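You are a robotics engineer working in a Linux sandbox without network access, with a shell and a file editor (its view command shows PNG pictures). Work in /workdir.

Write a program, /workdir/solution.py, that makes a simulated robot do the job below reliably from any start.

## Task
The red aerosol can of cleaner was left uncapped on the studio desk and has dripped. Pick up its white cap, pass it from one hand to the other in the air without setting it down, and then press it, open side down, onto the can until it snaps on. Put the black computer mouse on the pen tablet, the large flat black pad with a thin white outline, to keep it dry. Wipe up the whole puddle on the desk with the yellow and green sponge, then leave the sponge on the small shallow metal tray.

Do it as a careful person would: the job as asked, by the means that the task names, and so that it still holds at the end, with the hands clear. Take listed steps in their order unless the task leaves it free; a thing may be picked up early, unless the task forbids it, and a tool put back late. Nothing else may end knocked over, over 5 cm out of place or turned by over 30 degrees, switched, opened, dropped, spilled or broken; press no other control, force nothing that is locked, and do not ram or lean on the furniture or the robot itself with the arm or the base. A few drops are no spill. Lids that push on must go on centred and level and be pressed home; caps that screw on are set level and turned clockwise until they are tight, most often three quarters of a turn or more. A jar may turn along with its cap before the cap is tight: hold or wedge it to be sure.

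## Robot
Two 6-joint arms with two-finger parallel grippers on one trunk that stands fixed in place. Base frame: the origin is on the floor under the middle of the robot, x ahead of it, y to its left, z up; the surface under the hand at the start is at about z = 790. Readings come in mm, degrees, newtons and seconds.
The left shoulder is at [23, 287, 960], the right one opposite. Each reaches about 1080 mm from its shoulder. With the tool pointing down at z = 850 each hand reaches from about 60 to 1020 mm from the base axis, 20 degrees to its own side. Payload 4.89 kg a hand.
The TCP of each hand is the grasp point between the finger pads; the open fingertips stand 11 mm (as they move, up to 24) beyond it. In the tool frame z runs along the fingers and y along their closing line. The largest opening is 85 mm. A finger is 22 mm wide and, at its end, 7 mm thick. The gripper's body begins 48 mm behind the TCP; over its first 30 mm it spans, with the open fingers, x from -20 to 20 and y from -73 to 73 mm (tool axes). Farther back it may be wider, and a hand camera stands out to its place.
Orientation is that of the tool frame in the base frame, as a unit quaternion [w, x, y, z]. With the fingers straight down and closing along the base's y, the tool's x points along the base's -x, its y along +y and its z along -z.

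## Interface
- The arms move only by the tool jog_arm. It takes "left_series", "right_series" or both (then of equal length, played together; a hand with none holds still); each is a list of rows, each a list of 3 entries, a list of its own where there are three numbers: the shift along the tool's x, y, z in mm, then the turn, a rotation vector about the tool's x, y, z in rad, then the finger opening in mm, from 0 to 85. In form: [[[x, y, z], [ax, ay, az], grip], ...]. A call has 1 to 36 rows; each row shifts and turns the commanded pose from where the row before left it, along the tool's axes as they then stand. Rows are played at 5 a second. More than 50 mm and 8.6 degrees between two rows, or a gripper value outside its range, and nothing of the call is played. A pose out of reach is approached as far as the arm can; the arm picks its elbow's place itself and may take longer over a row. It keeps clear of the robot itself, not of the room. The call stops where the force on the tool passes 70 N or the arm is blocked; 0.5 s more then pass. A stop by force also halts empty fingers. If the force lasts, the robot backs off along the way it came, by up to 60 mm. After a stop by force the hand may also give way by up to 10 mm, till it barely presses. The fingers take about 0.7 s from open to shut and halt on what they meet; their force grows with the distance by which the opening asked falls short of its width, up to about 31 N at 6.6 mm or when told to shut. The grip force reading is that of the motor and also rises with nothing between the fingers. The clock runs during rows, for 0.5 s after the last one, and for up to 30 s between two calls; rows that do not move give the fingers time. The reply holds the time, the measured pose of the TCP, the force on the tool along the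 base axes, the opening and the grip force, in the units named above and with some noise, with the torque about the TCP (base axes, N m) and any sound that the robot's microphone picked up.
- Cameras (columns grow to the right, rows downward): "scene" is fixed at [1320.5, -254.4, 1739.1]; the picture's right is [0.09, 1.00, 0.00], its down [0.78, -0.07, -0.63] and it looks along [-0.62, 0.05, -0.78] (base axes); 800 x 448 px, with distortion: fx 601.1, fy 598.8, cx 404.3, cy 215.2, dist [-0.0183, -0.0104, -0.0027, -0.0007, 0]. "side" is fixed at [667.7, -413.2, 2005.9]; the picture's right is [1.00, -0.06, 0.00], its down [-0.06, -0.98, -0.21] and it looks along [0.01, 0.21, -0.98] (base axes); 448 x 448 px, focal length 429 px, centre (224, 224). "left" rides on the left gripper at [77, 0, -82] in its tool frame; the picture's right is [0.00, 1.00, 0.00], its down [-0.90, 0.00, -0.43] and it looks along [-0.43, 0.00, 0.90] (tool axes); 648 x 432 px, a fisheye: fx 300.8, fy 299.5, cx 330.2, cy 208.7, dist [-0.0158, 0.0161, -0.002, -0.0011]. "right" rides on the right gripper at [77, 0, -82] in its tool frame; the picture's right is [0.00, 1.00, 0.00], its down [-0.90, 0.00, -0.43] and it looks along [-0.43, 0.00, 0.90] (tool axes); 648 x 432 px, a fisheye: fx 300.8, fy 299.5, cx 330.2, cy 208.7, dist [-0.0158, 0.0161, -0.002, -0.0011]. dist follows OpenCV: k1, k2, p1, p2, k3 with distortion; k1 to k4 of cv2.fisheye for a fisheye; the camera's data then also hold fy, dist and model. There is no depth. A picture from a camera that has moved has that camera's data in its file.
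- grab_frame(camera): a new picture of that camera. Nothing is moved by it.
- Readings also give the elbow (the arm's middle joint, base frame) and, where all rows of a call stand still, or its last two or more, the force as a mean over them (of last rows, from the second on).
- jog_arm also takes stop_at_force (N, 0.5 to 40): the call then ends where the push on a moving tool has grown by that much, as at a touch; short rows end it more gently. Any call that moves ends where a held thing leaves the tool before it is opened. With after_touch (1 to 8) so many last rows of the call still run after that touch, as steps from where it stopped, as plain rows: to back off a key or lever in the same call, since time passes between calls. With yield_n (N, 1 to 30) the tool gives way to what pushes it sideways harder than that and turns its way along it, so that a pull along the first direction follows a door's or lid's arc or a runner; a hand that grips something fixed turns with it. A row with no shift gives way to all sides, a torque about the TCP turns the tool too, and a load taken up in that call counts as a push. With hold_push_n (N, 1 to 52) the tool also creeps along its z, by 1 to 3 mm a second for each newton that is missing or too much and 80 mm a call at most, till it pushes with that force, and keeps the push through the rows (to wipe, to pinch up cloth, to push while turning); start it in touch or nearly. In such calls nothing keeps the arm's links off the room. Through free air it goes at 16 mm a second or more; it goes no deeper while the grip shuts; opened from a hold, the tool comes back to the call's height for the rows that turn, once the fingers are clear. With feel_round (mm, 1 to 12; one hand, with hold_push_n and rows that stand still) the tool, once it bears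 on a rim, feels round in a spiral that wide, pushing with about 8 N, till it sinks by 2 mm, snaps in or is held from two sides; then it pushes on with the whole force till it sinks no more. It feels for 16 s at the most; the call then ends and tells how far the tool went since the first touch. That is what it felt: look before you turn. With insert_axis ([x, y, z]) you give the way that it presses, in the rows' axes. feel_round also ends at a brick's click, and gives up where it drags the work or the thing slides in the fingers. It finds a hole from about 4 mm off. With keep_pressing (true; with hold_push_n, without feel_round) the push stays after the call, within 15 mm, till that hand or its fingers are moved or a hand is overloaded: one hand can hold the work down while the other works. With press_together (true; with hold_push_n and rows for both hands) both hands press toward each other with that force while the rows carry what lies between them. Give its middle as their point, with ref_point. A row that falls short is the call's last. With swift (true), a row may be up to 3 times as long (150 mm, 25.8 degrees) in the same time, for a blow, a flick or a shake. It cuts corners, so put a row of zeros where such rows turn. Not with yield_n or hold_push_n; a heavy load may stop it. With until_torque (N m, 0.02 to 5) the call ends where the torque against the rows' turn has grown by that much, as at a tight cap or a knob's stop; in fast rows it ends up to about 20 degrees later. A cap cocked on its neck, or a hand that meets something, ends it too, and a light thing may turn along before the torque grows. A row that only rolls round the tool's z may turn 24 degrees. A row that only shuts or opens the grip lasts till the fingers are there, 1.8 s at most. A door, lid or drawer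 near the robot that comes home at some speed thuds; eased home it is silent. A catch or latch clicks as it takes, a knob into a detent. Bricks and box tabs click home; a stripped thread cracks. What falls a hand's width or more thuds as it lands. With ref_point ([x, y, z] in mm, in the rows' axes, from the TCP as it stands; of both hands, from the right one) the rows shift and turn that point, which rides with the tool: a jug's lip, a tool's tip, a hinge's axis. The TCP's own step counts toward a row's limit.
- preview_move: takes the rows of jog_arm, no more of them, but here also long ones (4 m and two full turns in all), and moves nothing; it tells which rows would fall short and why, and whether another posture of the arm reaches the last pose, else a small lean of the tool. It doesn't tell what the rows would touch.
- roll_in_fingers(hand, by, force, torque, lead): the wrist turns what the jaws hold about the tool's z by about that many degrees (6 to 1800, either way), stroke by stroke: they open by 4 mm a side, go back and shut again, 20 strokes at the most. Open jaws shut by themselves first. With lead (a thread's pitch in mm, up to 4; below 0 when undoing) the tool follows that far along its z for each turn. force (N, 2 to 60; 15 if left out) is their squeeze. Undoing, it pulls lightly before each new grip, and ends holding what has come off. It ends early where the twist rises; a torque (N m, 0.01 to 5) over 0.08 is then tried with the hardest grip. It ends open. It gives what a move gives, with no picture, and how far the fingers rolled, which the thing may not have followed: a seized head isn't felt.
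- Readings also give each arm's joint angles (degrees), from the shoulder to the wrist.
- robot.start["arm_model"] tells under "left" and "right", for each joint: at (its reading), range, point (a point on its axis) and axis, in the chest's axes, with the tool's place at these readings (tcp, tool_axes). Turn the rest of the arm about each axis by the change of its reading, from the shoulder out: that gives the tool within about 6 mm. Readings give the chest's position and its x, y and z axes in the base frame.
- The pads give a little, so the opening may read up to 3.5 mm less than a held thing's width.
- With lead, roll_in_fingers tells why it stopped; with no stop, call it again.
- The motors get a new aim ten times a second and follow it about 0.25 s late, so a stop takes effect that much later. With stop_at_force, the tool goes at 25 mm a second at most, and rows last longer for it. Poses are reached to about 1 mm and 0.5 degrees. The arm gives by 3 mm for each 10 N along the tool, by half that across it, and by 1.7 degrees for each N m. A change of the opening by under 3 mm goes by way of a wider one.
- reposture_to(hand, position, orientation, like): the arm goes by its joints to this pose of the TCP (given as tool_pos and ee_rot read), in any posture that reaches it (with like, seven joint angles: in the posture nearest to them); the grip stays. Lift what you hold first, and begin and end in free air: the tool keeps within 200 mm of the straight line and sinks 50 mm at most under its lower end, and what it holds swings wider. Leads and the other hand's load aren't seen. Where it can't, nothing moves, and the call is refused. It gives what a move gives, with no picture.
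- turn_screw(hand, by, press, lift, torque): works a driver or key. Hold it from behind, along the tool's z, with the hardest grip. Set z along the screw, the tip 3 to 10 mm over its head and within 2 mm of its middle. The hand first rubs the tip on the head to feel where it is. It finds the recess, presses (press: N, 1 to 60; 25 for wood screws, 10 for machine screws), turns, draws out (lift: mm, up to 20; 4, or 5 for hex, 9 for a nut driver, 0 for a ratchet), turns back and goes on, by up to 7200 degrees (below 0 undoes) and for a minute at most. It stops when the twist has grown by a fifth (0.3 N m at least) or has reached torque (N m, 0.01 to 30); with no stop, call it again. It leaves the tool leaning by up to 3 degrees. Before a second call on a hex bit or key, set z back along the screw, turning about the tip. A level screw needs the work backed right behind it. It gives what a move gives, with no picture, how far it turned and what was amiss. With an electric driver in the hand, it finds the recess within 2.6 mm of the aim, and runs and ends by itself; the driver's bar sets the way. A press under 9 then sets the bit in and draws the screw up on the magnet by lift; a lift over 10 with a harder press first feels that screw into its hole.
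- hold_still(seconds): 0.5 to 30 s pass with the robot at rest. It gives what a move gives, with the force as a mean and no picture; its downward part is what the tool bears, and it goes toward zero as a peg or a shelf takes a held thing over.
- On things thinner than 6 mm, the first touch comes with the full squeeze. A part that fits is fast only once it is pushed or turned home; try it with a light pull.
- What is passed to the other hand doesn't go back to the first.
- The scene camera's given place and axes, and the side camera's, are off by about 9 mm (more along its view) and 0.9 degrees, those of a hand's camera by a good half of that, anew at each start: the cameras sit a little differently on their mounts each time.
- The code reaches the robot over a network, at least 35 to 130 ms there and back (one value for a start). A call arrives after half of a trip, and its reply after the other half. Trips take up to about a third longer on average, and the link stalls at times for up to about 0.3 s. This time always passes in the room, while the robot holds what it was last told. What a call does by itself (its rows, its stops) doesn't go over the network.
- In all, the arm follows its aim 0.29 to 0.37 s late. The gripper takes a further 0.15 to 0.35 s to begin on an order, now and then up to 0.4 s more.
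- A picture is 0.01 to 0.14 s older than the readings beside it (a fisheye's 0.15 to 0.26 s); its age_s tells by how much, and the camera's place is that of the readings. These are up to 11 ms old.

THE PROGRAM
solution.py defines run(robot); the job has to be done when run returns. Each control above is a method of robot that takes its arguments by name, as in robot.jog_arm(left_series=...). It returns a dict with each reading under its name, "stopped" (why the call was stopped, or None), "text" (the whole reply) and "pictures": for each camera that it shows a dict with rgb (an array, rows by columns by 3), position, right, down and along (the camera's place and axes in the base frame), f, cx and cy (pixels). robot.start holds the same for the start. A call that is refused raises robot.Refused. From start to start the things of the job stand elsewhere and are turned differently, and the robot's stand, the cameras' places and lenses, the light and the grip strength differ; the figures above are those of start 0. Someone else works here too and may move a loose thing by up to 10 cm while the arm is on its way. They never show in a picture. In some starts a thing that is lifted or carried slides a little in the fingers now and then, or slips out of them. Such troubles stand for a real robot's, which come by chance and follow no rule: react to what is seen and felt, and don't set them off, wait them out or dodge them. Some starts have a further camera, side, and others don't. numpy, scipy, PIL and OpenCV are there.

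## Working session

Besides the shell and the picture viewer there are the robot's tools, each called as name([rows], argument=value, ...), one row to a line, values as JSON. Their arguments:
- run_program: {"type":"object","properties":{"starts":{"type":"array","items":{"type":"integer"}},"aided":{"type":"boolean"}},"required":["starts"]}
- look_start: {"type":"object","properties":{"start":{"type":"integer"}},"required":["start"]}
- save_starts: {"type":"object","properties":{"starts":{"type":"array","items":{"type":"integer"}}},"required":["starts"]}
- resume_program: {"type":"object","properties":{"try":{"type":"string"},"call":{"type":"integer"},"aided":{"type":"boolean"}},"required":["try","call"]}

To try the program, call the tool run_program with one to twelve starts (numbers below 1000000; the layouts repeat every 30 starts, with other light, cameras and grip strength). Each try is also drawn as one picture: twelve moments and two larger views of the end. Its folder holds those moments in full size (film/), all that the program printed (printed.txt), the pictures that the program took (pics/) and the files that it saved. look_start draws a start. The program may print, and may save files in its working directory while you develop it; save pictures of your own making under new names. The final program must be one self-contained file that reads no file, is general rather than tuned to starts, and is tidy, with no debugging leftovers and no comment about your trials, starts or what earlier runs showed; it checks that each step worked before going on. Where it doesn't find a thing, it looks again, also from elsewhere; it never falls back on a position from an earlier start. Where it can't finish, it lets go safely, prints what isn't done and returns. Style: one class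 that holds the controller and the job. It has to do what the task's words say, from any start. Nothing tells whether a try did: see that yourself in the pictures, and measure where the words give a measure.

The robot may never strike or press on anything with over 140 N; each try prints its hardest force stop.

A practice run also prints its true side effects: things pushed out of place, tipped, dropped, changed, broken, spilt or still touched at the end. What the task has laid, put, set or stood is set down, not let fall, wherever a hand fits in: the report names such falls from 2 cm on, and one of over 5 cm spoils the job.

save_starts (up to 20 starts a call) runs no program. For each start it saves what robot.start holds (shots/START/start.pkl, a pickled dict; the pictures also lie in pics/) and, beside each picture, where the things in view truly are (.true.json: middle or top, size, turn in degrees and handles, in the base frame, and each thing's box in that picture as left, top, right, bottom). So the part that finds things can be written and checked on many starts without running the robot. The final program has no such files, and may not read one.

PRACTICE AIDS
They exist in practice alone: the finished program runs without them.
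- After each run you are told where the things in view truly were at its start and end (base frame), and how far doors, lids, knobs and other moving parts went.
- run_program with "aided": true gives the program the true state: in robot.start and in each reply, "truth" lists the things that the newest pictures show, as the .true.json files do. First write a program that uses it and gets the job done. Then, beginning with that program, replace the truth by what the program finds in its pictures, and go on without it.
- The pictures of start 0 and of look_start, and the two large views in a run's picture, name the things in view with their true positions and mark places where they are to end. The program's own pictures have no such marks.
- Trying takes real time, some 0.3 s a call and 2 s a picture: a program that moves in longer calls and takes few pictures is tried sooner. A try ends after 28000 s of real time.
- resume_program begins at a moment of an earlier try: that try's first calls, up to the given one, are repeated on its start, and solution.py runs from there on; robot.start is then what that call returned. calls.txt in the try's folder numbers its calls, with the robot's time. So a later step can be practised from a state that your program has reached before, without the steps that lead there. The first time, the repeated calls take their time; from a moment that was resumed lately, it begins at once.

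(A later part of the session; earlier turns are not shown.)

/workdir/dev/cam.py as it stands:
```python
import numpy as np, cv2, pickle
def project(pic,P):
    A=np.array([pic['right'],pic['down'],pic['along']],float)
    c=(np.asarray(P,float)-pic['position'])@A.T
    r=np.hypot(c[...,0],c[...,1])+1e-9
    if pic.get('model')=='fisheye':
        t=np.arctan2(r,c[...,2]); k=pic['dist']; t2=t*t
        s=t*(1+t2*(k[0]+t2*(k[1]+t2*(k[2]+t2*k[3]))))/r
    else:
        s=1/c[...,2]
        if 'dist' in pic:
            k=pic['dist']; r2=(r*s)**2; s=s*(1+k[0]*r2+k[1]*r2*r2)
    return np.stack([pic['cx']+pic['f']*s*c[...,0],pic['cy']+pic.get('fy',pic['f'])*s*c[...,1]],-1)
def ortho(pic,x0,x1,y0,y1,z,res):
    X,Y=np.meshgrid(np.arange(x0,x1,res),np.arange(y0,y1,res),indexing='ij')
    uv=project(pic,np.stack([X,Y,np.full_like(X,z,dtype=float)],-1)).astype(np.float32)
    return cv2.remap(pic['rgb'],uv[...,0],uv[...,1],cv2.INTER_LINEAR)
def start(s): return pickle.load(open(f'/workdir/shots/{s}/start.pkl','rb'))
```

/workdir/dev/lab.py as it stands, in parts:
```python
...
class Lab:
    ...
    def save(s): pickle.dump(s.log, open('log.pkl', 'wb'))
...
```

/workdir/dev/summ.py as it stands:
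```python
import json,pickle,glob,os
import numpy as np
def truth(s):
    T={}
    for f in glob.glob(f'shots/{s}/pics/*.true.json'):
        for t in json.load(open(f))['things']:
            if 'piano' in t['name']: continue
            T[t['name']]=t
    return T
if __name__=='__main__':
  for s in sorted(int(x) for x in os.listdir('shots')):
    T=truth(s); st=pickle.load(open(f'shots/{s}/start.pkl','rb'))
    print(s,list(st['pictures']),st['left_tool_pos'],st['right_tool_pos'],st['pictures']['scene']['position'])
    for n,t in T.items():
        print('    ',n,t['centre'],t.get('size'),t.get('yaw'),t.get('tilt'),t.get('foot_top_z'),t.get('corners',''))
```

View /workdir/dev/m1.png

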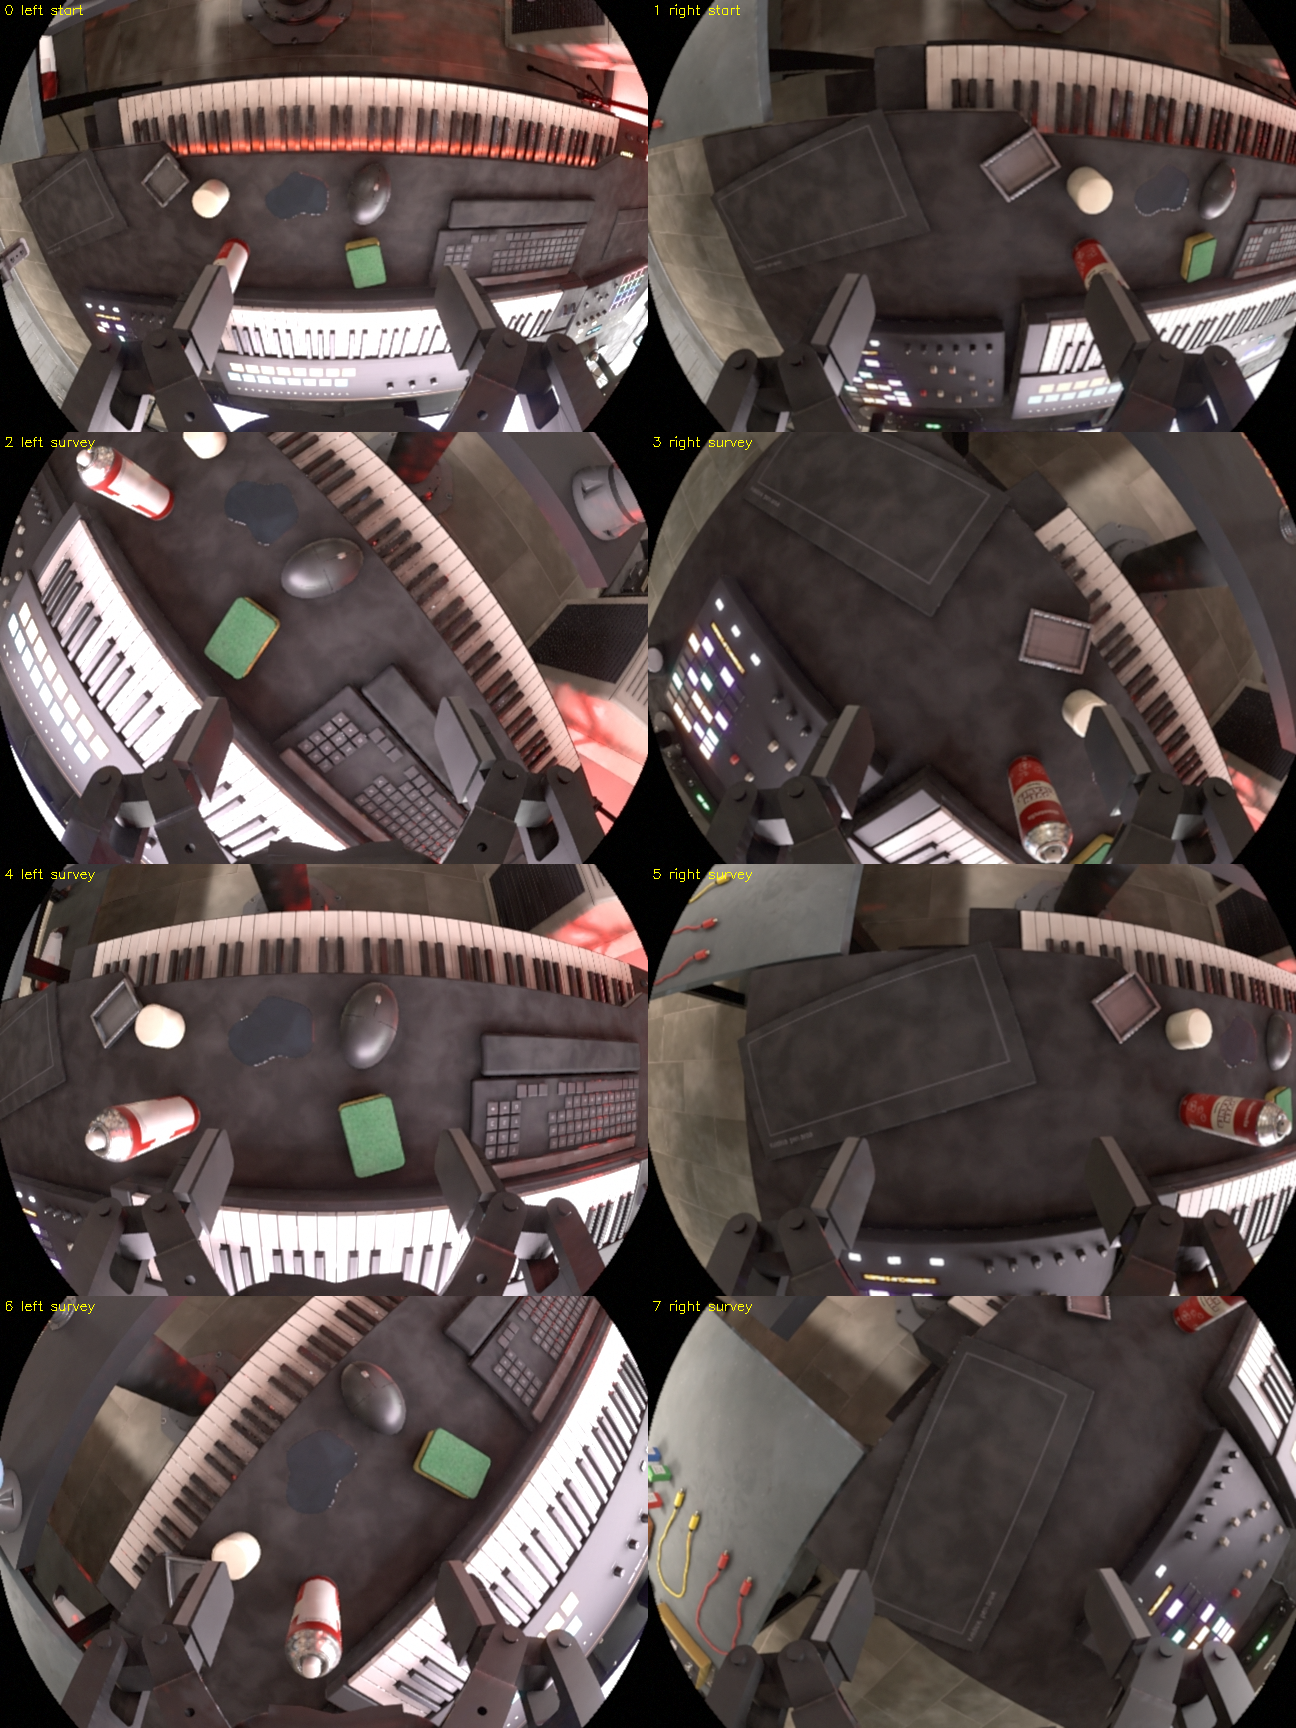

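```bash
cd /workdir; cat > dev/cal.py <<'EOF'
import sys,pickle,time; sys.path.insert(0,'/workdir/dev')
import numpy as np, cv2
from scipy.spatial.transform import Rotation as Rot
from scipy.optimize import least_squares
np.set_printoptions(suppress=True, precision=2, linewidth=200)
L=pickle.load(open('runs/008_start9/log.pkl','rb'))
for e in L[:4]:
    p=e['pic']; r=e['r']; h=e['cam']
    q=r[h+'_ee_rot']; R=Rot.from_quat([q[1],q[2],q[3],q[0]]).as_matrix()
    A=np.array([p['right'],p['down'],p['along']])
    print({k:v for k,v in p.items() if k!='rgb'})
    print((np.array(p['position'])-r[h+'_tool_pos'])@R, A@R, np.linalg.norm(A,axis=1))
for n,t in L[-1]['truth'].items(): print(n,t)
import os
P=[]
for s in range(40):
    st=pickle.load(open(f'shots/{s}/start.pkl','rb'))
    P.append(st['left_tool_pos']+st['right_tool_pos']+st['left_ee_rot']+st['right_ee_rot'])
P=np.array(P); print(P.min(0),P.max(0))
EOF
python dev/cal.py; cat runs/008_start9/pics/*003*json | head -40; ls runs/008_start9/pics
```

```text
{'position': array([ 375.8,  142.5, 1295.2]), 'right': array([ 0.,  1., -0.]), 'down': array([0.9 , 0.  , 0.43]), 'along': array([ 0.43, -0.  , -0.9 ]), 'f': 300.8, 'cx': 330.2, 'cy': 208.7, 'fy': 299.5, 'dist': array([-0.02,  0.02, -0.  , -0.  ]), 'model': 'fisheye', 'age_s': 0.193}
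[ 76.6  -0.1 -81.1] [[-0.    1.    0.  ]
 [-0.9   0.   -0.43]
 [-0.43 -0.    0.9 ]] [1. 1. 1.]
{'position': array([ 424.5, -249.9, 1214.1]), 'right': array([0., 1., 0.]), 'down': array([ 0.9 , -0.  ,  0.43]), 'along': array([ 0.43, -0.  , -0.9 ]), 'f': 300.8, 'cx': 330.2, 'cy': 208.7, 'fy': 299.5, 'dist': array([-0.02,  0.02, -0.  , -0.  ]), 'model': 'fisheye', 'age_s': 0.186}
[ 77.2   -0.44 -80.6 ] [[-0.    1.    0.  ]
 [-0.9   0.   -0.43]
 [-0.43 -0.    0.9 ]] [1. 1. 1.]
{'position': array([ 611.9,  266.6, 1202.6]), 'right': array([-0.77,  0.64, -0.  ]), 'down': array([0.64, 0.76, 0.09]), 'along': array([ 0.06,  0.07, -1.  ]), 'f': 300.8, 'cx': 330.2, 'cy': 208.7, 'fy': 299.5, 'dist': array([-0.02,  0.02, -0.  , -0.  ]), 'model': 'fisheye', 'age_s': 0.19}
[ 76.87  -0.32 -80.87] [[ 0.    1.    0.  ]
 [-0.9   0.   -0.43]
 [-0.43 -0.    0.9 ]] [1. 1. 1.]
{'position': array([ 610.8, -284.9, 1203.2]), 'right': array([-0.76,  0.65,  0.  ]), 'down': array([0.64, 0.76, 0.1 ]), 'along': array([ 0.06,  0.07, -1.  ]), 'f': 300.8, 'cx': 330.2, 'cy': 208.7, 'fy': 299.5, 'dist': array([-0.02,  0.02, -0.  , -0.  ]), 'model': 'fisheye', 'age_s': 0.204}
[ 77.58   0.47 -80.63] [[-0.    1.    0.  ]
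 [-0.9  -0.   -0.43]
 [-0.43 -0.    0.9 ]] [1. 1. 1.]
lid {'name': 'lid', 'centre': [580.0, -80.0, 816.0], 'size': [57.0, 57.0, 52.0], 'yaw': -90.0, 'tilt': 0, 'foot_top_z': [790.0, 842.0]}
oven cleaner can {'name': 'oven cleaner can', 'centre': [705.0, -54.0, 887.0], 'size': [57.0, 57.0, 195.0], 'yaw': -31.0, 'tilt': 0, 'foot_top_z': [790.0, 985.0]}
computer mouse {'name': 'computer mouse', 'centre': [582.0, 209.0, 811.0], 'size': [74.0, 118.0, 42.0], 'yaw': 74.0, 'tilt': 0, 'foot_top_z': [790.0, 832.0]}
pen tablet {'name': 'pen tablet', 'centre': [625.0, -555.0, 794.0], 'size': [430.0, 205.0, 8.0], 'yaw': 107.0, 'tilt': 0, 'foot_top_z': [790.0, 798.0]}
bench sponge {'name': 'bench sponge', 'centre': [726.0, 211.0, 806.0], 'corners': [[777.0, 193.0, 793.0], [762.0, 251.0, 807.0], [675.0, 229.0, 819.0], [690.0, 171.0, 793.0]], 'top_z': 822.0}
parts tray {'name': 'parts tray', 'centre': [549.0, -184.0, 797.0], 'size': [94.0, 70.0, 14.0], 'yaw': -53.0, 'tilt': 0, 'foot_top_z': [790.0, 804.0]}
[ 377.2   54.3 1118.1  470.4 -433.4 1117.6    0.     0.     1.     0.     0.     0.     1.    -0. ] [ 570.   201.1 1224.2  633.7 -224.3 1225.2    0.     0.     1.     0.     0.     0.     1.     0. ]
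{"position": [610.8, -284.9, 1203.2], "right": [-0.7637, 0.6456, 0.0015], "down": [0.6428, 0.76, 0.0961], "along": [0.0609, 0.0744, -0.9953], "f": 300.8, "cx": 330.2, "cy": 208.7, "fy": 299.5, "dist": [-0.0158, 0.0161, -0.002, -0.0011], "model": "fisheye", "age_s": 0.204}000_left.json
000_left.png
000_right.json
000_right.png
000_scene.json
000_scene.png
000_side.json
000_side.png
002_left.json
002_left.png
003_right.json
003_right.png
006_left.json
006_left.png
007_right.json
007_right.png
009_left.json
009_left.png
010_right.json
010_right.png
```

```bash
cd /workdir; cat > dev/cal.py <<'EOF'
import sys,pickle,time,itertools; sys.path.insert(0,'/workdir/dev')
import numpy as np, cv2
from scipy.spatial.transform import Rotation as Rot
from scipy.optimize import least_squares
from cam import project
np.set_printoptions(suppress=True, precision=2, linewidth=200)
DESK=790.
def axes(p): return np.array([p['right'],p['down'],p['along']])
def feats(p,res=1.25,span=380):
    c=p['position']; 
    X,Y=np.meshgrid(np.arange(c[0]-span,c[0]+span,res),np.arange(c[1]-span,c[1]+span,res),indexing='ij')
    P=np.stack([X,Y,np.full_like(X,DESK)],-1)
    uv=project(p,P).astype(np.float32)
    g=cv2.cvtColor(p['rgb'],cv2.COLOR_RGB2GRAY)
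    g=(255*np.sqrt(g/255.)).astype(np.uint8)
    m=np.full(g.shape,255,np.uint8); m[260:]=0; m[260:400,250:410]=255
    im=cv2.remap(g,uv[...,0],uv[...,1],cv2.INTER_CUBIC); m=cv2.erode(cv2.remap(m,uv[...,0],uv[...,1],cv2.INTER_NEAREST),np.ones((9,9),np.uint8))
    s=cv2.SIFT_create(contrastThreshold=0.012)
    k=s.detect(im,m)
    k=list({q.pt:q for q in k}.values())
    for q in k: q.angle=0
    k,d=s.compute(im,k)
    pt=np.array([q.pt for q in k])-0.25
    W=np.c_[X[0,0]+pt[:,1]*res,Y[0,0]+pt[:,0]*res,np.full(len(pt),DESK)]
    ray=W-c; ray/=np.linalg.norm(ray,axis=1)[:,None]
    return ray@axes(p).T,d,W
def calib(E,planar=True):
    F=[feats(e['pic']) for e in E]
    M=[]
    for i,j in itertools.combinations(range(len(E)),2):
        near=(np.linalg.norm(F[i][2][:,None]-F[j][2][None],axis=2)<70).astype(np.uint8)
        mm=cv2.BFMatcher().knnMatch(F[i][1],F[j][1],k=2,mask=near)
        for m in mm:
            if len(m)==2 and m[0].distance<0.7*m[1].distance and m[0].distance<250:
                M.append((i,j,*F[i][0][m[0].queryIdx],*F[j][0][m[0].trainIdx]))
    M=np.array(M); I=M[:,:2].astype(int)
    C=np.array([e['pic']['position'] for e in E]); A=np.array([axes(e['pic']) for e in E]); H=np.array([e['cam']=='right' for e in E]).astype(int)
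    def geo(x):
        x=x.reshape(2,6)
        Ac=Rot.from_rotvec(np.radians(x[H,3:])).as_matrix()@A
        Cc=C+np.einsum('nij,ni->nj',A,x[H,:3])
        a=np.einsum('nij,ni->nj',Ac[I[:,0]],M[:,2:5]); b=np.einsum('nij,ni->nj',Ac[I[:,1]],M[:,5:8])
        t=Cc[I[:,1]]-Cc[I[:,0]]; n=np.cross(a,b); nn=np.linalg.norm(n,axis=1)
        gap=np.sum(t*n,1)/nn
        s=np.sum(np.cross(t,b)*n,1)/nn**2
        z=Cc[I[:,0],2]+s*a[:,2]
        return gap,z,nn
    x=np.zeros(12); sig=np.tile([3,3,3,.4,.4,.4],2)
    g,z,nn=geo(x); ok=(nn>0.15)&(abs(g)<20)
    for sc in (3,1,.5):
        r=least_squares(lambda x:np.r_[sc*np.sign(g:=geo(x)[0][ok])*np.sqrt(np.log1p((g/sc)**2))/.7,x/sig],x); x=r.x
    g,z,nn=geo(x)
    cov=np.linalg.inv(r.jac.T@r.jac)
    inl=ok&(abs(g)<1)
    print(len(M),ok.sum(),inl.sum(),'med gap',np.median(abs(g[ok])),'\n',x.reshape(2,6),'\n',np.sqrt(np.diag(cov)).reshape(2,6))
    h,e=np.histogram(z[inl],np.arange(720,880,4)); print([(int(a),int(b)) for a,b in zip(e,h) if b>4])
    return x.reshape(2,6)
def fixed(e,x):
    p=dict(e['pic']); d=x[int(e['cam']=='right')]; A=axes(p)
    p['position']=p['position']+d[:3]@A; p['right'],p['down'],p['along']=Rot.from_rotvec(np.radians(d[3:])).as_matrix()@A
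    return p
if __name__=='__main__':
  from cam import ortho
  for s in (5,9,22,26):
    L=pickle.load(open(f'runs/008_start{s}/log.pkl','rb'))
    t=time.time(); x=calib(L); print('t',time.time()-t)
    T=L[-1]['truth']['bench sponge']; tc=np.mean(T['corners'],0)
    for xx in (0*x,x):
      out=[]
      for e in L:
        if e['cam']=='right': continue
        o=ortho(fixed(e,xx),tc[0]-80,tc[0]+80,tc[1]-80,tc[1]+80,822,.5).astype(float)
        m=(o[...,1]>1.15*o[...,0])&(o[...,1]>1.1*o[...,2])&(o[...,1]>60)
        out.append(np.r_[np.argwhere(m).mean(0)*.5-80+tc[:2]-T['centre'][:2],m.sum()/4/5400])
      print(np.array(out).ravel())
EOF
python dev/cal.py
```

```text
1420 1128 472 med gap 1.3777042285070709 
 [[-4.36 -1.32  5.52 -0.29  0.53 -0.24]
 [-0.06 -0.93 -1.85  0.11  0.31  0.19]] 
 [[0.38 0.58 0.55 0.06 0.04 0.04]
 [0.54 0.8  0.52 0.09 0.06 0.05]]
[(728, 13), (732, 62), (736, 58), (740, 18), (744, 6), (780, 11), (784, 22), (788, 26), (792, 62), (796, 74), (800, 32), (804, 19), (808, 9), (820, 5), (828, 6)]
t 5.872988700866699
[ 5.52  8.45  1.11 -5.08  4.62  1.01  2.92  5.97  1.04  7.63  2.55  1.03]
[-2.89 -1.52  1.07 -3.38 -1.89  0.99 -2.95 -1.49  1.01 -3.84 -1.54  0.99]
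1516 1197 571 med gap 1.1093634720919106 
 [[-0.54  0.18  0.9  -0.32  0.31 -0.23]
 [-0.99 -3.42  6.79 -0.24 -0.77  0.11]] 
 [[0.23 0.37 0.52 0.03 0.02 0.04]
 [0.47 0.56 0.43 0.07 0.05 0.04]]
[(728, 20), (732, 69), (736, 39), (740, 12), (784, 7), (788, 24), (792, 30), (796, 100), (800, 79), (804, 46), (808, 29), (820, 11), (824, 6), (828, 8), (856, 6), (860, 9)]
t 5.338031053543091
[3.64 2.06 1.2  0.49 1.22 1.11 2.52 1.94 1.14 3.25 0.08 1.14]
[-0.24 -2.49  1.18  0.8  -2.24  1.11  0.46 -1.12  1.13  0.21 -1.13  1.13]
1643 1236 586 med gap 1.12835687320349 
 [[-1.02  4.69  2.77  0.07  0.17  0.09]
 [-2.26  0.42 -8.26 -0.7   0.69  0.03]] 
 [[0.19 0.33 0.5  0.03 0.02 0.04]
 [0.45 0.57 0.49 0.06 0.05 0.04]]
[(728, 10), (732, 61), (736, 50), (740, 9), (776, 5), (780, 7), (784, 19), (788, 41), (792, 56), (796, 109), (800, 32), (804, 35), (808, 27), (812, 10), (816, 10), (820, 15), (824, 6), (828, 5), (852, 5), (856, 7), (860, 9)]
t 6.49257230758667
[ -7.64   3.48   1.1   -5.19  -2.21   1.12 -20.42   8.41   0.69  -1.47   6.28   1.1 ]
[ -1.53   0.84   1.1   -0.11   1.73   1.12 -15.37   7.22   0.68  -0.25   1.2    1.09]
1636 1231 535 med gap 1.3451377349697091 
 [[-1.67  2.78  3.7  -0.13  0.2   0.47]
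 [-6.38 -1.16 -2.08 -0.63 -0.2  -0.02]] 
 [[0.3  0.43 0.51 0.04 0.03 0.04]
 [0.4  0.5  0.43 0.05 0.05 0.04]]
[(728, 34), (732, 65), (736, 39), (740, 10), (780, 8), (784, 21), (788, 34), (792, 66), (796, 86), (800, 37), (804, 31), (808, 8), (856, 14)]
t 6.661618947982788
[ -7.74   3.01   0.99  -5.4   -6.58   0.41 -10.57  27.53   0.29  -5.02   4.53   0.89]
[-5.42  1.02  0.98 -0.15 -4.51  0.41 -8.61 26.43  0.29 -7.03  2.39  0.87]
```

```bash
cd /workdir; cat > dev/cal2.py <<'EOF'
from cal import *
def matches(E):
    F=[feats(e['pic']) for e in E]
    M=[]
    for i,j in itertools.combinations(range(len(E)),2):
        near=(np.linalg.norm(F[i][2][:,None]-F[j][2][None],axis=2)<70).astype(np.uint8)
        mm=cv2.BFMatcher().knnMatch(F[i][1],F[j][1],k=2,mask=near)
        for m in mm:
            if len(m)==2 and m[0].distance<0.7*m[1].distance and m[0].distance<250:
                M.append((i,j,*F[i][0][m[0].queryIdx],*F[j][0][m[0].trainIdx],m[0].distance))
    return np.array(M)
def solve(E,M,H,nH,extra=False):
    I=M[:,:2].astype(int)
    C=np.array([e['pic']['position'] for e in E]); A=np.array([axes(e['pic']) for e in E])
    hand=np.array([e['cam']=='right' for e in E]).astype(int)
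    def geo(x):
        k=x[nH*6:]; x=x[:nH*6].reshape(-1,6)
        Ac=Rot.from_rotvec(np.radians(x[H,3:])).as_matrix()@A
        Cc=C+np.einsum('nij,ni->nj',A,x[H,:3])
        def sc(r,i):
            if not extra: return r
            t=np.arccos(r[:,2]); t2=t*(1+k[hand[i]]/100)
            return np.c_[r[:,:2]*(np.sin(t2)/np.sin(t))[:,None],np.cos(t2)]
        a=np.einsum('nij,ni->nj',Ac[I[:,0]],sc(M[:,2:5],I[:,0])); b=np.einsum('nij,ni->nj',Ac[I[:,1]],sc(M[:,5:8],I[:,1]))
        t=Cc[I[:,1]]-Cc[I[:,0]]; n=np.cross(a,b); nn=np.linalg.norm(n,axis=1)
        gap=np.sum(t*n,1)/nn
        s=np.sum(np.cross(t,b)*n,1)/nn**2
        return gap,Cc[I[:,0]]+s[:,None]*a,nn
    x=np.zeros(6*nH+2); sig=np.r_[np.tile([3,3,3,.4,.4,.4],nH),1,1]
    g,z,nn=geo(x); ok=(nn>0.15)&(abs(g)<20)
    for sc in (3,1,.5):
        r=least_squares(lambda x:np.r_[sc*np.sign(g:=geo(x)[0][ok])*np.sqrt(np.log1p((g/sc)**2))/.7,x/sig],x); x=r.x
    g,z,nn=geo(x)
    print('med',np.median(abs(g[ok])),x[-2:]); print(x[:-2].reshape(-1,6))
    return g,z,ok
if __name__=='__main__':
    L=pickle.load(open(f'runs/008_start5/log.pkl','rb'))
    M=matches(L); H=np.array([e['cam']=='right' for e in L]).astype(int)
    g,P,ok=solve(L,M,H,2)
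    for i,j in itertools.combinations(range(8),2):
        m=ok&(M[:,0]==i)&(M[:,1]==j)
        if m.sum()>10: print(i,j,m.sum(),np.percentile(g[m],[25,50,75]))
    for lo in range(0,250,50):
        m=ok&(M[:,8]>lo)&(M[:,8]<lo+50); 
        if m.any(): print(lo,m.sum(),np.median(abs(g[m])))
    solve(L,M,H,2,True)
    solve(L,M,np.arange(8),8)
EOF
python dev/cal2.py
```

```text
med 1.3777042285070709 [0. 0.]
[[-4.36 -1.32  5.52 -0.29  0.53 -0.24]
 [-0.06 -0.93 -1.85  0.11  0.31  0.19]]
0 1 42 [-3.08 -0.32  2.89]
0 2 45 [-0.94  0.33  1.02]
0 3 27 [-0.65  1.64 12.58]
0 4 67 [-0.14  0.64  1.37]
0 5 13 [-1.86 -0.54 10.54]
0 6 46 [-0.21  0.6   1.71]
1 2 20 [-7.66 -1.16  0.91]
1 3 69 [-0.88  0.18  0.93]
1 4 22 [-6.89  0.09  1.34]
1 5 52 [-2.17 -0.77  0.69]
1 6 23 [-0.15  1.34  9.27]
1 7 35 [-0.99  0.12  1.14]
2 4 109 [-1.6   0.02  1.91]
2 6 108 [-1.34 -0.05  0.61]
3 4 16 [-5.26 -2.22  0.08]
3 5 114 [-0.85  0.21  3.51]
3 6 27 [-0.05  0.89  3.01]
3 7 78 [-0.51  0.17  1.41]
4 5 23 [-0.98  0.56  1.78]
4 6 101 [-13.79  -0.48   0.71]
5 6 18 [-0.34  1.38  5.02]
5 7 65 [-0.74  0.19  0.67]
0 1 0.09851936422704474
50 134 0.6132198097876514
100 318 1.028249775901498
150 392 1.6874020733317963
200 283 2.2200640412154575
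med 1.3907206551634794 [0.06 0.1 ]
[[-4.44 -1.47  5.7  -0.28  0.52 -0.24]
 [-0.09 -1.04 -1.41  0.12  0.3   0.19]]
med 1.272804282793492 [0. 0.]
[[-2.44  0.93  2.71 -0.18  0.22 -0.41]
 [ 1.8   0.1  -3.02  0.28 -0.09 -0.21]
 [-3.11  0.9   1.57 -0.12  0.31 -0.05]
 [ 0.04  2.46 -2.41  0.37  0.1   0.04]
 [-1.94 -5.36  1.    0.3   0.15  0.04]
 [ 0.38  0.09 -1.03  0.23 -0.46  0.17]
 [-1.38 -0.93  2.87 -0.77  0.34  0.09]
 [ 2.47 -0.54 -1.1  -0.38  0.03  0.09]]
```

```bash
cd /workdir; cat > dev/cal3.py <<'EOF'
from cal import *
from cal2 import solve
RES=1.25; X0,Y0=350,-850
X,Y=np.meshgrid(np.arange(X0,1050,RES),np.arange(Y0,700,RES),indexing='ij')
G=np.stack([X,Y,np.full_like(X,DESK)],-1)
def prep(p,win):
    uv=project(p,G).astype(np.float32)
    g=np.log(cv2.cvtColor(p['rgb'],cv2.COLOR_RGB2GRAY).astype(np.float32)+20)
    m=np.full(g.shape,255,np.uint8); m[260:]=0; m[260:400,250:410]=255
    im=cv2.remap(g,uv[...,0],uv[...,1],cv2.INTER_CUBIC); m=cv2.remap(m,uv[...,0],uv[...,1],cv2.INTER_NEAREST)
    m[np.hypot(X-p['position'][0],Y-p['position'][1])>p['position'][2]-DESK]=0
    m=cv2.erode(m,np.ones((win+4,win+4),np.uint8),borderValue=0)
    im=cv2.GaussianBlur(im,(0,0),1)-cv2.GaussianBlur(im,(0,0),5)
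    im/=np.sqrt(cv2.GaussianBlur(im*im,(0,0),6)+.02**2)
    im8=np.clip(128+45*im,0,255).astype(np.uint8)
    return im8,m
def patches(im,pts,win):
    P=np.array([cv2.getRectSubPix(im,(win,win),tuple(map(float,q)),patchType=cv2.CV_32F).ravel() for q in pts])
    P-=P.mean(1,keepdims=True); return P/(np.linalg.norm(P,axis=1,keepdims=True)+1e-6)
def ray(p,pt):
    W=np.c_[X0+pt[:,1]*RES,Y0+pt[:,0]*RES,np.full(len(pt),DESK)]-p['position']
    return W/np.linalg.norm(W,axis=1)[:,None]@axes(p).T
def matches(E,win=19,thr=.8):
    F=[prep(e['pic'],win) for e in E]; M=[]
    for i,j in itertools.combinations(range(len(E)),2):
        a=cv2.goodFeaturesToTrack(F[i][0],400,.05,7,mask=F[i][1]&F[j][1],blockSize=11)
        if a is None: continue
        b,st,_=cv2.calcOpticalFlowPyrLK(F[i][0],F[j][0],a,None,winSize=(win,win),maxLevel=2)
        a=a[:,0]; b=b[:,0]
        c=np.sum(patches(F[i][0],a,win)*patches(F[j][0],b,win),1)
        k=(c>thr)&(st[:,0]>0)
        M.append(np.c_[np.tile([i,j],(k.sum(),1)),ray(E[i]['pic'],a[k]),ray(E[j]['pic'],b[k]),c[k]])
    return np.vstack(M),F
def check(L,x):
    T=L[-1]['truth']['bench sponge']; tc=np.array(T['centre']); out=[]
    from cam import ortho
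    for e in L:
        if e['cam']=='right': continue
        o=ortho(fixed(e,x),tc[0]-80,tc[0]+80,tc[1]-80,tc[1]+80,822,.5).astype(float)
        m=(o[...,1]>1.15*o[...,0])&(o[...,1]>1.1*o[...,2])&(o[...,1]>60)
        out.append(np.r_[np.argwhere(m).mean(0)*.5-80,m.sum()/4/5400])
    print(np.array(out).ravel())
if __name__=='__main__':
  for s in (5,9,22,26):
    L=pickle.load(open(f'runs/008_start{s}/log.pkl','rb'))
    t=time.time(); M,F=matches(L); print(s,len(M),time.time()-t); H=np.array([e['cam']=='right' for e in L]).astype(int)
    g,P,ok=solve(L,M,H,2)
    h,e=np.histogram(P[ok&(abs(g)<1),2],np.arange(770,820,2)); print([(int(a),int(b)) for a,b in zip(e,h) if b>4])
    if s==5:
        im=np.vstack([F[4][0]|~F[4][1]//4,F[6][0]]); im=cv2.cvtColor(im,cv2.COLOR_GRAY2BGR)
        for p,q in zip(P[ok],g[ok]): cv2.circle(im,(int((p[1]-Y0)/RES),int((p[0]-X0)/RES)),2,(0,255,0) if abs(q)<1 else (0,0,255),-1)
        cv2.imwrite('dev/m1.png',im)
EOF
python dev/cal3.py
```

```text
5 2469 2.481496810913086
med 0.5921091926327587 [0. 0.]
[[-5.93 -1.58  5.86 -0.23  0.33 -0.28]
 [ 0.9  -1.29 -2.16  0.13  0.46  0.13]]
[(782, 18), (784, 70), (786, 317), (788, 570), (790, 154), (792, 76), (794, 73), (796, 111), (798, 29), (800, 45), (802, 11), (806, 21), (808, 5)]
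9 2960 2.1119585037231445
med 0.45042351509539236 [0. 0.]
[[-1.61  1.01  1.24 -0.39  0.14 -0.12]
 [-3.02 -2.03  7.1  -0.34 -0.98 -0.06]]
[(778, 5), (784, 54), (786, 239), (788, 653), (790, 263), (792, 83), (794, 145), (796, 387), (798, 69), (800, 37), (802, 19), (804, 8), (806, 29), (808, 74)]
22 2664 2.1722850799560547
med 0.5025238234195933 [0. 0.]
[[-2.19  5.72  3.07 -0.    0.07 -0.03]
 [-1.94 -1.22 -7.59 -0.58  0.81 -0.14]]
[(770, 5), (774, 6), (782, 25), (784, 101), (786, 382), (788, 577), (790, 140), (792, 57), (794, 92), (796, 169), (798, 71), (800, 34), (802, 10), (804, 20), (806, 60), (808, 10)]
26 2903 1.718494176864624
med 0.4943192762037833 [0. 0.]
[[-4.14  3.16  1.66 -0.09 -0.06  0.28]
 [-6.13 -0.54 -2.1  -0.69 -0.19  0.01]]
[(778, 5), (782, 21), (784, 136), (786, 629), (788, 545), (790, 126), (792, 79), (794, 122), (796, 144), (798, 35), (800, 35), (802, 7), (804, 13), (806, 41), (808, 40), (810, 9)]
```

View /workdir/dev/m1.png

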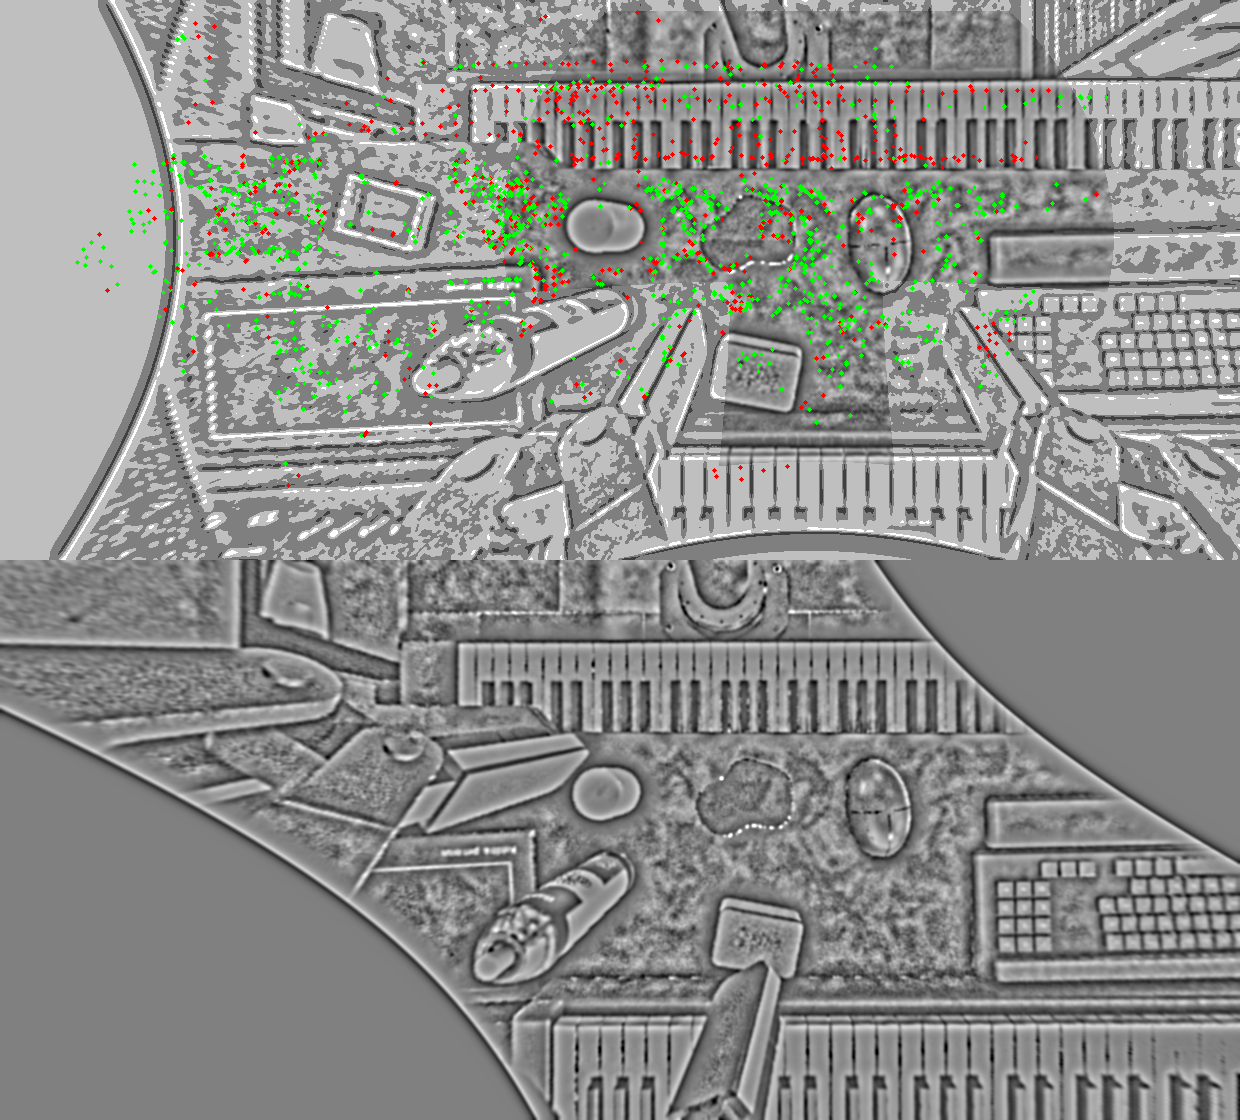

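```bash
cd /workdir; cat > dev/lay.py <<'EOF'
import sys; sys.path.insert(0,'dev')
from summ import truth
import numpy as np
def layout(s):
    T=truth(s); o={}
    for k,n in dict(cap='lid',can='oven cleaner can',mouse='computer mouse',sponge='bench sponge',tray='parts tray',tablet='pen tablet').items():
        if n not in T: continue
        t=T[n]; a=t.get('yaw')
        if k=='sponge':
            c=np.array(t['corners'])[:,:2]; e=[c[1]-c[0],c[2]-c[1]]; e=max(e,key=np.linalg.norm); a=np.degrees(np.arctan2(e[1],e[0]))
        if k=='mouse': a+=90
        o[k]=np.array([*t['centre'][:2],(a+90)%180-90])
    return o
if __name__=='__main__':
  for s in range(30):
    o=layout(s); l=np.r_[o['cap'][:2],0]
    print(s,o['cap'][:2].astype(int),*[k[:3]+str((o[k]-l).round().astype(int).tolist()).replace(' ','') for k in o if k!='cap'],
      'R:',*[int(np.hypot(*(o[k][:2]-[60,-420]))) for k in('mouse','sponge')],'az',*[int(np.degrees(np.arctan2(*(o[k][:2]-[60,-420])[::-1]))) for k in('mouse','sponge')],'L:',int(np.hypot(*(o['tray'][:2]-[60,420]))))
EOF
python dev/lay.py
```

```text
0 [ 630 -130] can[143,46,3] mou[-58,300,-87] spo[141,313,80] tra[-40,-303,-71] tab[160,-310,-87] R: 781 932 az 49 40 L: 1004
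1 [630 -80] can[118,-9,5] mou[147,308,-90] spo[153,108,75] tra[-18,-289,8] tab[160,-310,-87] R: 966 850 az 42 31 L: 962
2 [530 -80] can[143,32,21] mou[81,357,82] spo[145,172,-69] tra[-40,-356,-9] tab[160,-310,-87] R: 888 800 az 51 39 L: 957
3 [680 -80] can[100,-3,51] mou[-27,305,-27] spo[140,140,-90] tra[-74,-326,-84] tab[160,-310,-87] R: 876 898 az 47 32 L: 990
4 [580 -80] can[138,24,8] mou[-36,304,-51] spo[121,176,7] tra[-71,-175,-67] tab[160,-310,-87] R: 805 822 az 53 38 L: 810
5 [630 -80] can[102,-7,-82] mou[21,318,6] spo[171,172,79] tra[-18,-283,75] tab[160,-310,-87] R: 884 900 az 48 34 L: 958
6 [580 -80] can[136,-34,-77] mou[113,341,-10] spo[140,112,48] tra[-34,-225,-45] tab[160,-310,-87] R: 929 799 az 47 34 L: 872
7 [580 -80] can[112,14,-15] mou[-36,355,-57] spo[140,140,-90] tra[-50,-111,-61] tab[160,-310,-87] R: 846 816 az 55 36 L: 770
8 [530 -80] can[102,-29,6] mou[36,348,-45] spo[154,169,13] tra[-61,-335,-11] tab[160,-310,-87] R: 854 805 az 53 39 L: 929
9 [580 -80] can[125,26,-31] mou[2,289,-16] spo[146,291,14] tra[-31,-104,-53] tab[45,-475,-73] R: 817 917 az 50 43 L: 777
10 [530 -80] can[87,8,6] mou[-58,353,-3] spo[132,101,21] tra[-26,-145,-5] tab[160,-310,-87] R: 806 746 az 59 36 L: 783
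11 [580 -80] can[109,-8,74] mou[-24,358,-11] spo[152,178,45] tra[-84,-249,-90] tab[160,-310,-87] R: 856 848 az 54 37 L: 866
12 [580 -80] can[152,-51,-34] mou[-26,328,-59] spo[127,166,29] tra[-33,-198,85] tab[74,-515,-79] R: 830 821 az 53 38 L: 851
13 [580 -80] can[116,-33,-9] mou[89,346,18] spo[124,66,-85] tra[-58,-237,-14] tab[160,-310,-87] R: 917 761 az 48 32 L: 869
14 [530 -80] can[146,175,-42] mou[-47,280,-86] spo[126,297,15] tra[-50,-354,-7] tab[160,-310,-87] R: 750 872 az 55 46 L: 951
15 [630 -80] can[169,-31,9] mou[89,272,1] spo[157,94,17] tra[-55,-257,22] tab[160,-310,-87] R: 899 846 az 42 30 L: 915
16 [ 630 -130] can[141,31,85] mou[3,335,6] spo[149,132,67] tra[-65,-291,-9] tab[160,-310,-87] R: 847 833 az 47 30 L: 980
17 [580 -80] can[124,-2,-38] mou[61,350,-46] spo[155,118,-52] tra[-59,-312,10] tab[160,-310,-87] R: 902 815 az 49 34 L: 933
18 [580 -80] can[88,-19,11] mou[76,344,60] spo[126,117,-55] tra[-80,-106,-75] tab[160,-310,-87] R: 907 791 az 48 35 L: 748
19 [ 580 -130] can[85,16,-42] mou[-57,303,-63] spo[140,140,-90] tra[-29,-281,-23] tab[160,-310,-87] R: 752 787 az 52 33 L: 965
20 [ 630 -130] can[130,26,65] mou[121,328,19] spo[160,171,-89] tra[78,-127,87] tab[70,-482,81] R: 927 863 az 41 32 L: 937
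21 [580 -80] can[146,19,-75] mou[118,323,-57] spo[161,168,79] tra[-39,-206,54] tab[160,-310,-87] R: 920 849 az 46 36 L: 854
22 [580 -80] can[77,-27,9] mou[-45,344,60] spo[130,96,-25] tra[-80,-305,-81] tab[160,-310,-87] R: 832 782 az 55 33 L: 917
23 [580 -80] can[158,2,3] mou[-24,310,-89] spo[136,151,-88] tra[-74,-393,-62] tab[160,-310,-87] R: 817 819 az 52 36 L: 998
24 [580 -80] can[176,-45,72] mou[139,352,71] spo[153,117,80] tra[-70,-321,29] tab[108,-508,-90] R: 955 813 az 46 34 L: 936
25 [530 -80] can[93,-4,-63] mou[35,303,-24] spo[159,165,84] tra[-37,-104,77] tab[160,-310,-87] R: 817 806 az 51 38 L: 743
26 [580 -80] can[102,194,-87] mou[130,354,19] spo[175,96,81] tra[-23,-240,15] tab[160,-310,-87] R: 950 820 az 46 32 L: 891
27 [580 -80] can[101,-25,-73] mou[142,307,-2] spo[-13,293,-74] tra[115,-229,7] tab[64,-525,-85] R: 925 811 az 44 51 L: 966
28 [630 -80] can[89,-46,22] mou[-44,338,-23] spo[115,108,-87] tra[-74,-170,-76] tab[46,-466,88] R: 858 818 az 52 33 L: 833
29 [580 -80] can[108,-3,-48] mou[149,287,3] spo[157,109,63] tra[189,-159,-41] tab[84,-516,78] R: 916 812 az 43 33 L: 967
```

```bash
cd /workdir; cat > dev/sweep.py <<'EOF'
from cal import *
from cal2 import solve
from cal3 import matches
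import io,contextlib,os
def cal(s):
    L=pickle.load(open(f'runs/008_start{s}/log.pkl','rb'))
    f=f'/tmp/cal{s}.npy'
    if not os.path.exists(f): np.save(f,{5:[[-5.93,-1.58,5.86,-0.23,0.33,-0.28],[0.9,-1.29,-2.16,0.13,0.46,0.13]],9:[[-1.61,1.01,1.24,-0.39,0.14,-0.12],[-3.02,-2.03,7.1,-0.34,-0.98,-0.06]],22:[[-2.19,5.72,3.07,0,0.07,-0.03],[-1.94,-1.22,-7.59,-0.58,0.81,-0.14]],26:[[-4.14,3.16,1.66,-0.09,-0.06,0.28],[-6.13,-0.54,-2.1,-0.69,-0.19,0.01]]}[s])
    return L,[fixed(e,np.load(f)) for e in L]
if __name__=='__main__':
  out=[]
  for s in (5,26):
    L,V=cal(s); RES=2.5
    X,Y=np.meshgrid(np.arange(450,1000,RES),np.arange(-800,600,RES),indexing='ij')
    t=time.time(); S=[]; Z=np.arange(734,905,7)
    m0=np.full((432,648),1,np.float32); m0[260:]=0; m0[260:400,250:410]=1
    gs=[]
    for p in V:
        g=np.log(cv2.cvtColor(p['rgb'],cv2.COLOR_RGB2GRAY).astype(np.float32)+20); gs.append(np.dstack([cv2.GaussianBlur(g,(0,0),1),m0]))
    for z in Z:
        G=np.stack([X,Y,np.full_like(X,z)],-1); A=0;B=0;W=0;W2=0
        for p,g in zip(V,gs):
            uv=project(p,G).astype(np.float32); o=cv2.remap(g,uv[...,0],uv[...,1],cv2.INTER_LINEAR)
            w=o[...,1]*(np.hypot(X-p['position'][0],Y-p['position'][1])<1.1*(p['position'][2]-790))
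            im=o[...,0]-cv2.GaussianBlur(o[...,0],(0,0),2.5); im/=np.sqrt(cv2.GaussianBlur(im*im,(0,0),2.5)+.008**2)
            A=A+w*im; B=B+(w*im)**2; W=W+w; W2=W2+w*w
        S.append(cv2.GaussianBlur(((A*A-B)/np.maximum(W*W-W2,2)).astype(np.float32),(0,0),2.5))
    S=np.array(S); H=Z[S.argmax(0)]; print(time.time()-t)
    im=cv2.applyColorMap(np.clip((H-734)*1.5,0,255).astype(np.uint8),cv2.COLORMAP_JET); im[S.max(0)<.22]=0
    d=cv2.cvtColor(np.clip(S[8]*400,0,255).astype(np.uint8),cv2.COLOR_GRAY2BGR)
    out.append(np.hstack([im,d]))
  cv2.imwrite('dev/m1.png',cv2.resize(np.vstack(out),None,fx=1.5,fy=1.5))
EOF
python dev/sweep.py; python - <<'EOF'
import json,glob
for f in glob.glob('/workdir/shots/5/pics/*.true.json'):
    T=json.load(open(f))['things']
    print(f,[ (t['name'],t['centre'],t.get('size')) for t in T if 'key' in t['name']][:4], set(t['name'].split(' key')[0] for t in T))
EOF
```

```text
5.100537538528442
4.42919397354126
/workdir/shots/5/pics/000_side.true.json [('stage piano f sharp seven key', [527.0, -227.0, 736.0], None), ('stage piano g sharp seven key', [527.0, -253.0, 736.0], None), ('stage piano d sharp seven key', [527.0, -184.0, 736.0], None), ('stage piano a sharp seven key', [527.0, -279.0, 736.0], None)] {'stage piano g sharp seven', 'stage piano a seven', 'pen tablet', 'stage piano d seven', 'stage piano a sharp seven', 'lid', 'stage piano f sharp seven', 'stage piano c sharp seven', 'stage piano g seven', 'bench sponge', 'stage piano d sharp seven', 'parts tray', 'stage piano f seven', 'oven cleaner can', 'stage piano e seven', 'computer mouse'}
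/workdir/shots/5/pics/000_scene.true.json [('stage piano f sharp seven key', [527.0, -227.0, 736.0], None), ('stage piano g sharp seven key', [527.0, -253.0, 736.0], None), ('stage piano d sharp seven key', [527.0, -184.0, 736.0], None), ('stage piano a sharp seven key', [527.0, -279.0, 736.0], None)] {'stage piano g sharp seven', 'stage piano a seven', 'pen tablet', 'stage piano d seven', 'stage piano a sharp seven', 'lid', 'stage piano f sharp seven', 'stage piano c sharp seven', 'stage piano g seven', 'bench sponge', 'stage piano d sharp seven', 'parts tray', 'stage piano f seven', 'oven cleaner can', 'stage piano e seven', 'computer mouse'}
/workdir/shots/5/pics/000_right.true.json [('stage piano f sharp seven key', [527.0, -227.0, 736.0], None), ('stage piano g sharp seven key', [527.0, -253.0, 736.0], None), ('stage piano d sharp seven key', [527.0, -184.0, 736.0], None), ('stage piano a sharp seven key', [527.0, -279.0, 736.0], None)] {'stage piano g sharp seven', 'stage piano a seven', 'pen tablet', 'stage piano d seven', 'stage piano a sharp seven', 'lid', 'stage piano f sharp seven', 'stage piano c sharp seven', 'stage piano g seven', 'bench sponge', 'stage piano d sharp seven', 'parts tray', 'stage piano f seven', 'oven cleaner can', 'stage piano e seven', 'computer mouse'}
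/workdir/shots/5/pics/000_left.true.json [('stage piano f sharp seven key', [527.0, -227.0, 736.0], None), ('stage piano g sharp seven key', [527.0, -253.0, 736.0], None), ('stage piano d sharp seven key', [527.0, -184.0, 736.0], None), ('stage piano a sharp seven key', [527.0, -279.0, 736.0], None)] {'stage piano g sharp seven', 'stage piano a seven', 'pen tablet', 'stage piano d seven', 'stage piano a sharp seven', 'lid', 'stage piano f sharp seven', 'stage piano c sharp seven', 'stage piano g seven', 'bench sponge', 'stage piano d sharp seven', 'parts tray', 'stage piano f seven', 'oven cleaner can', 'stage piano e seven', 'computer mouse'}
```

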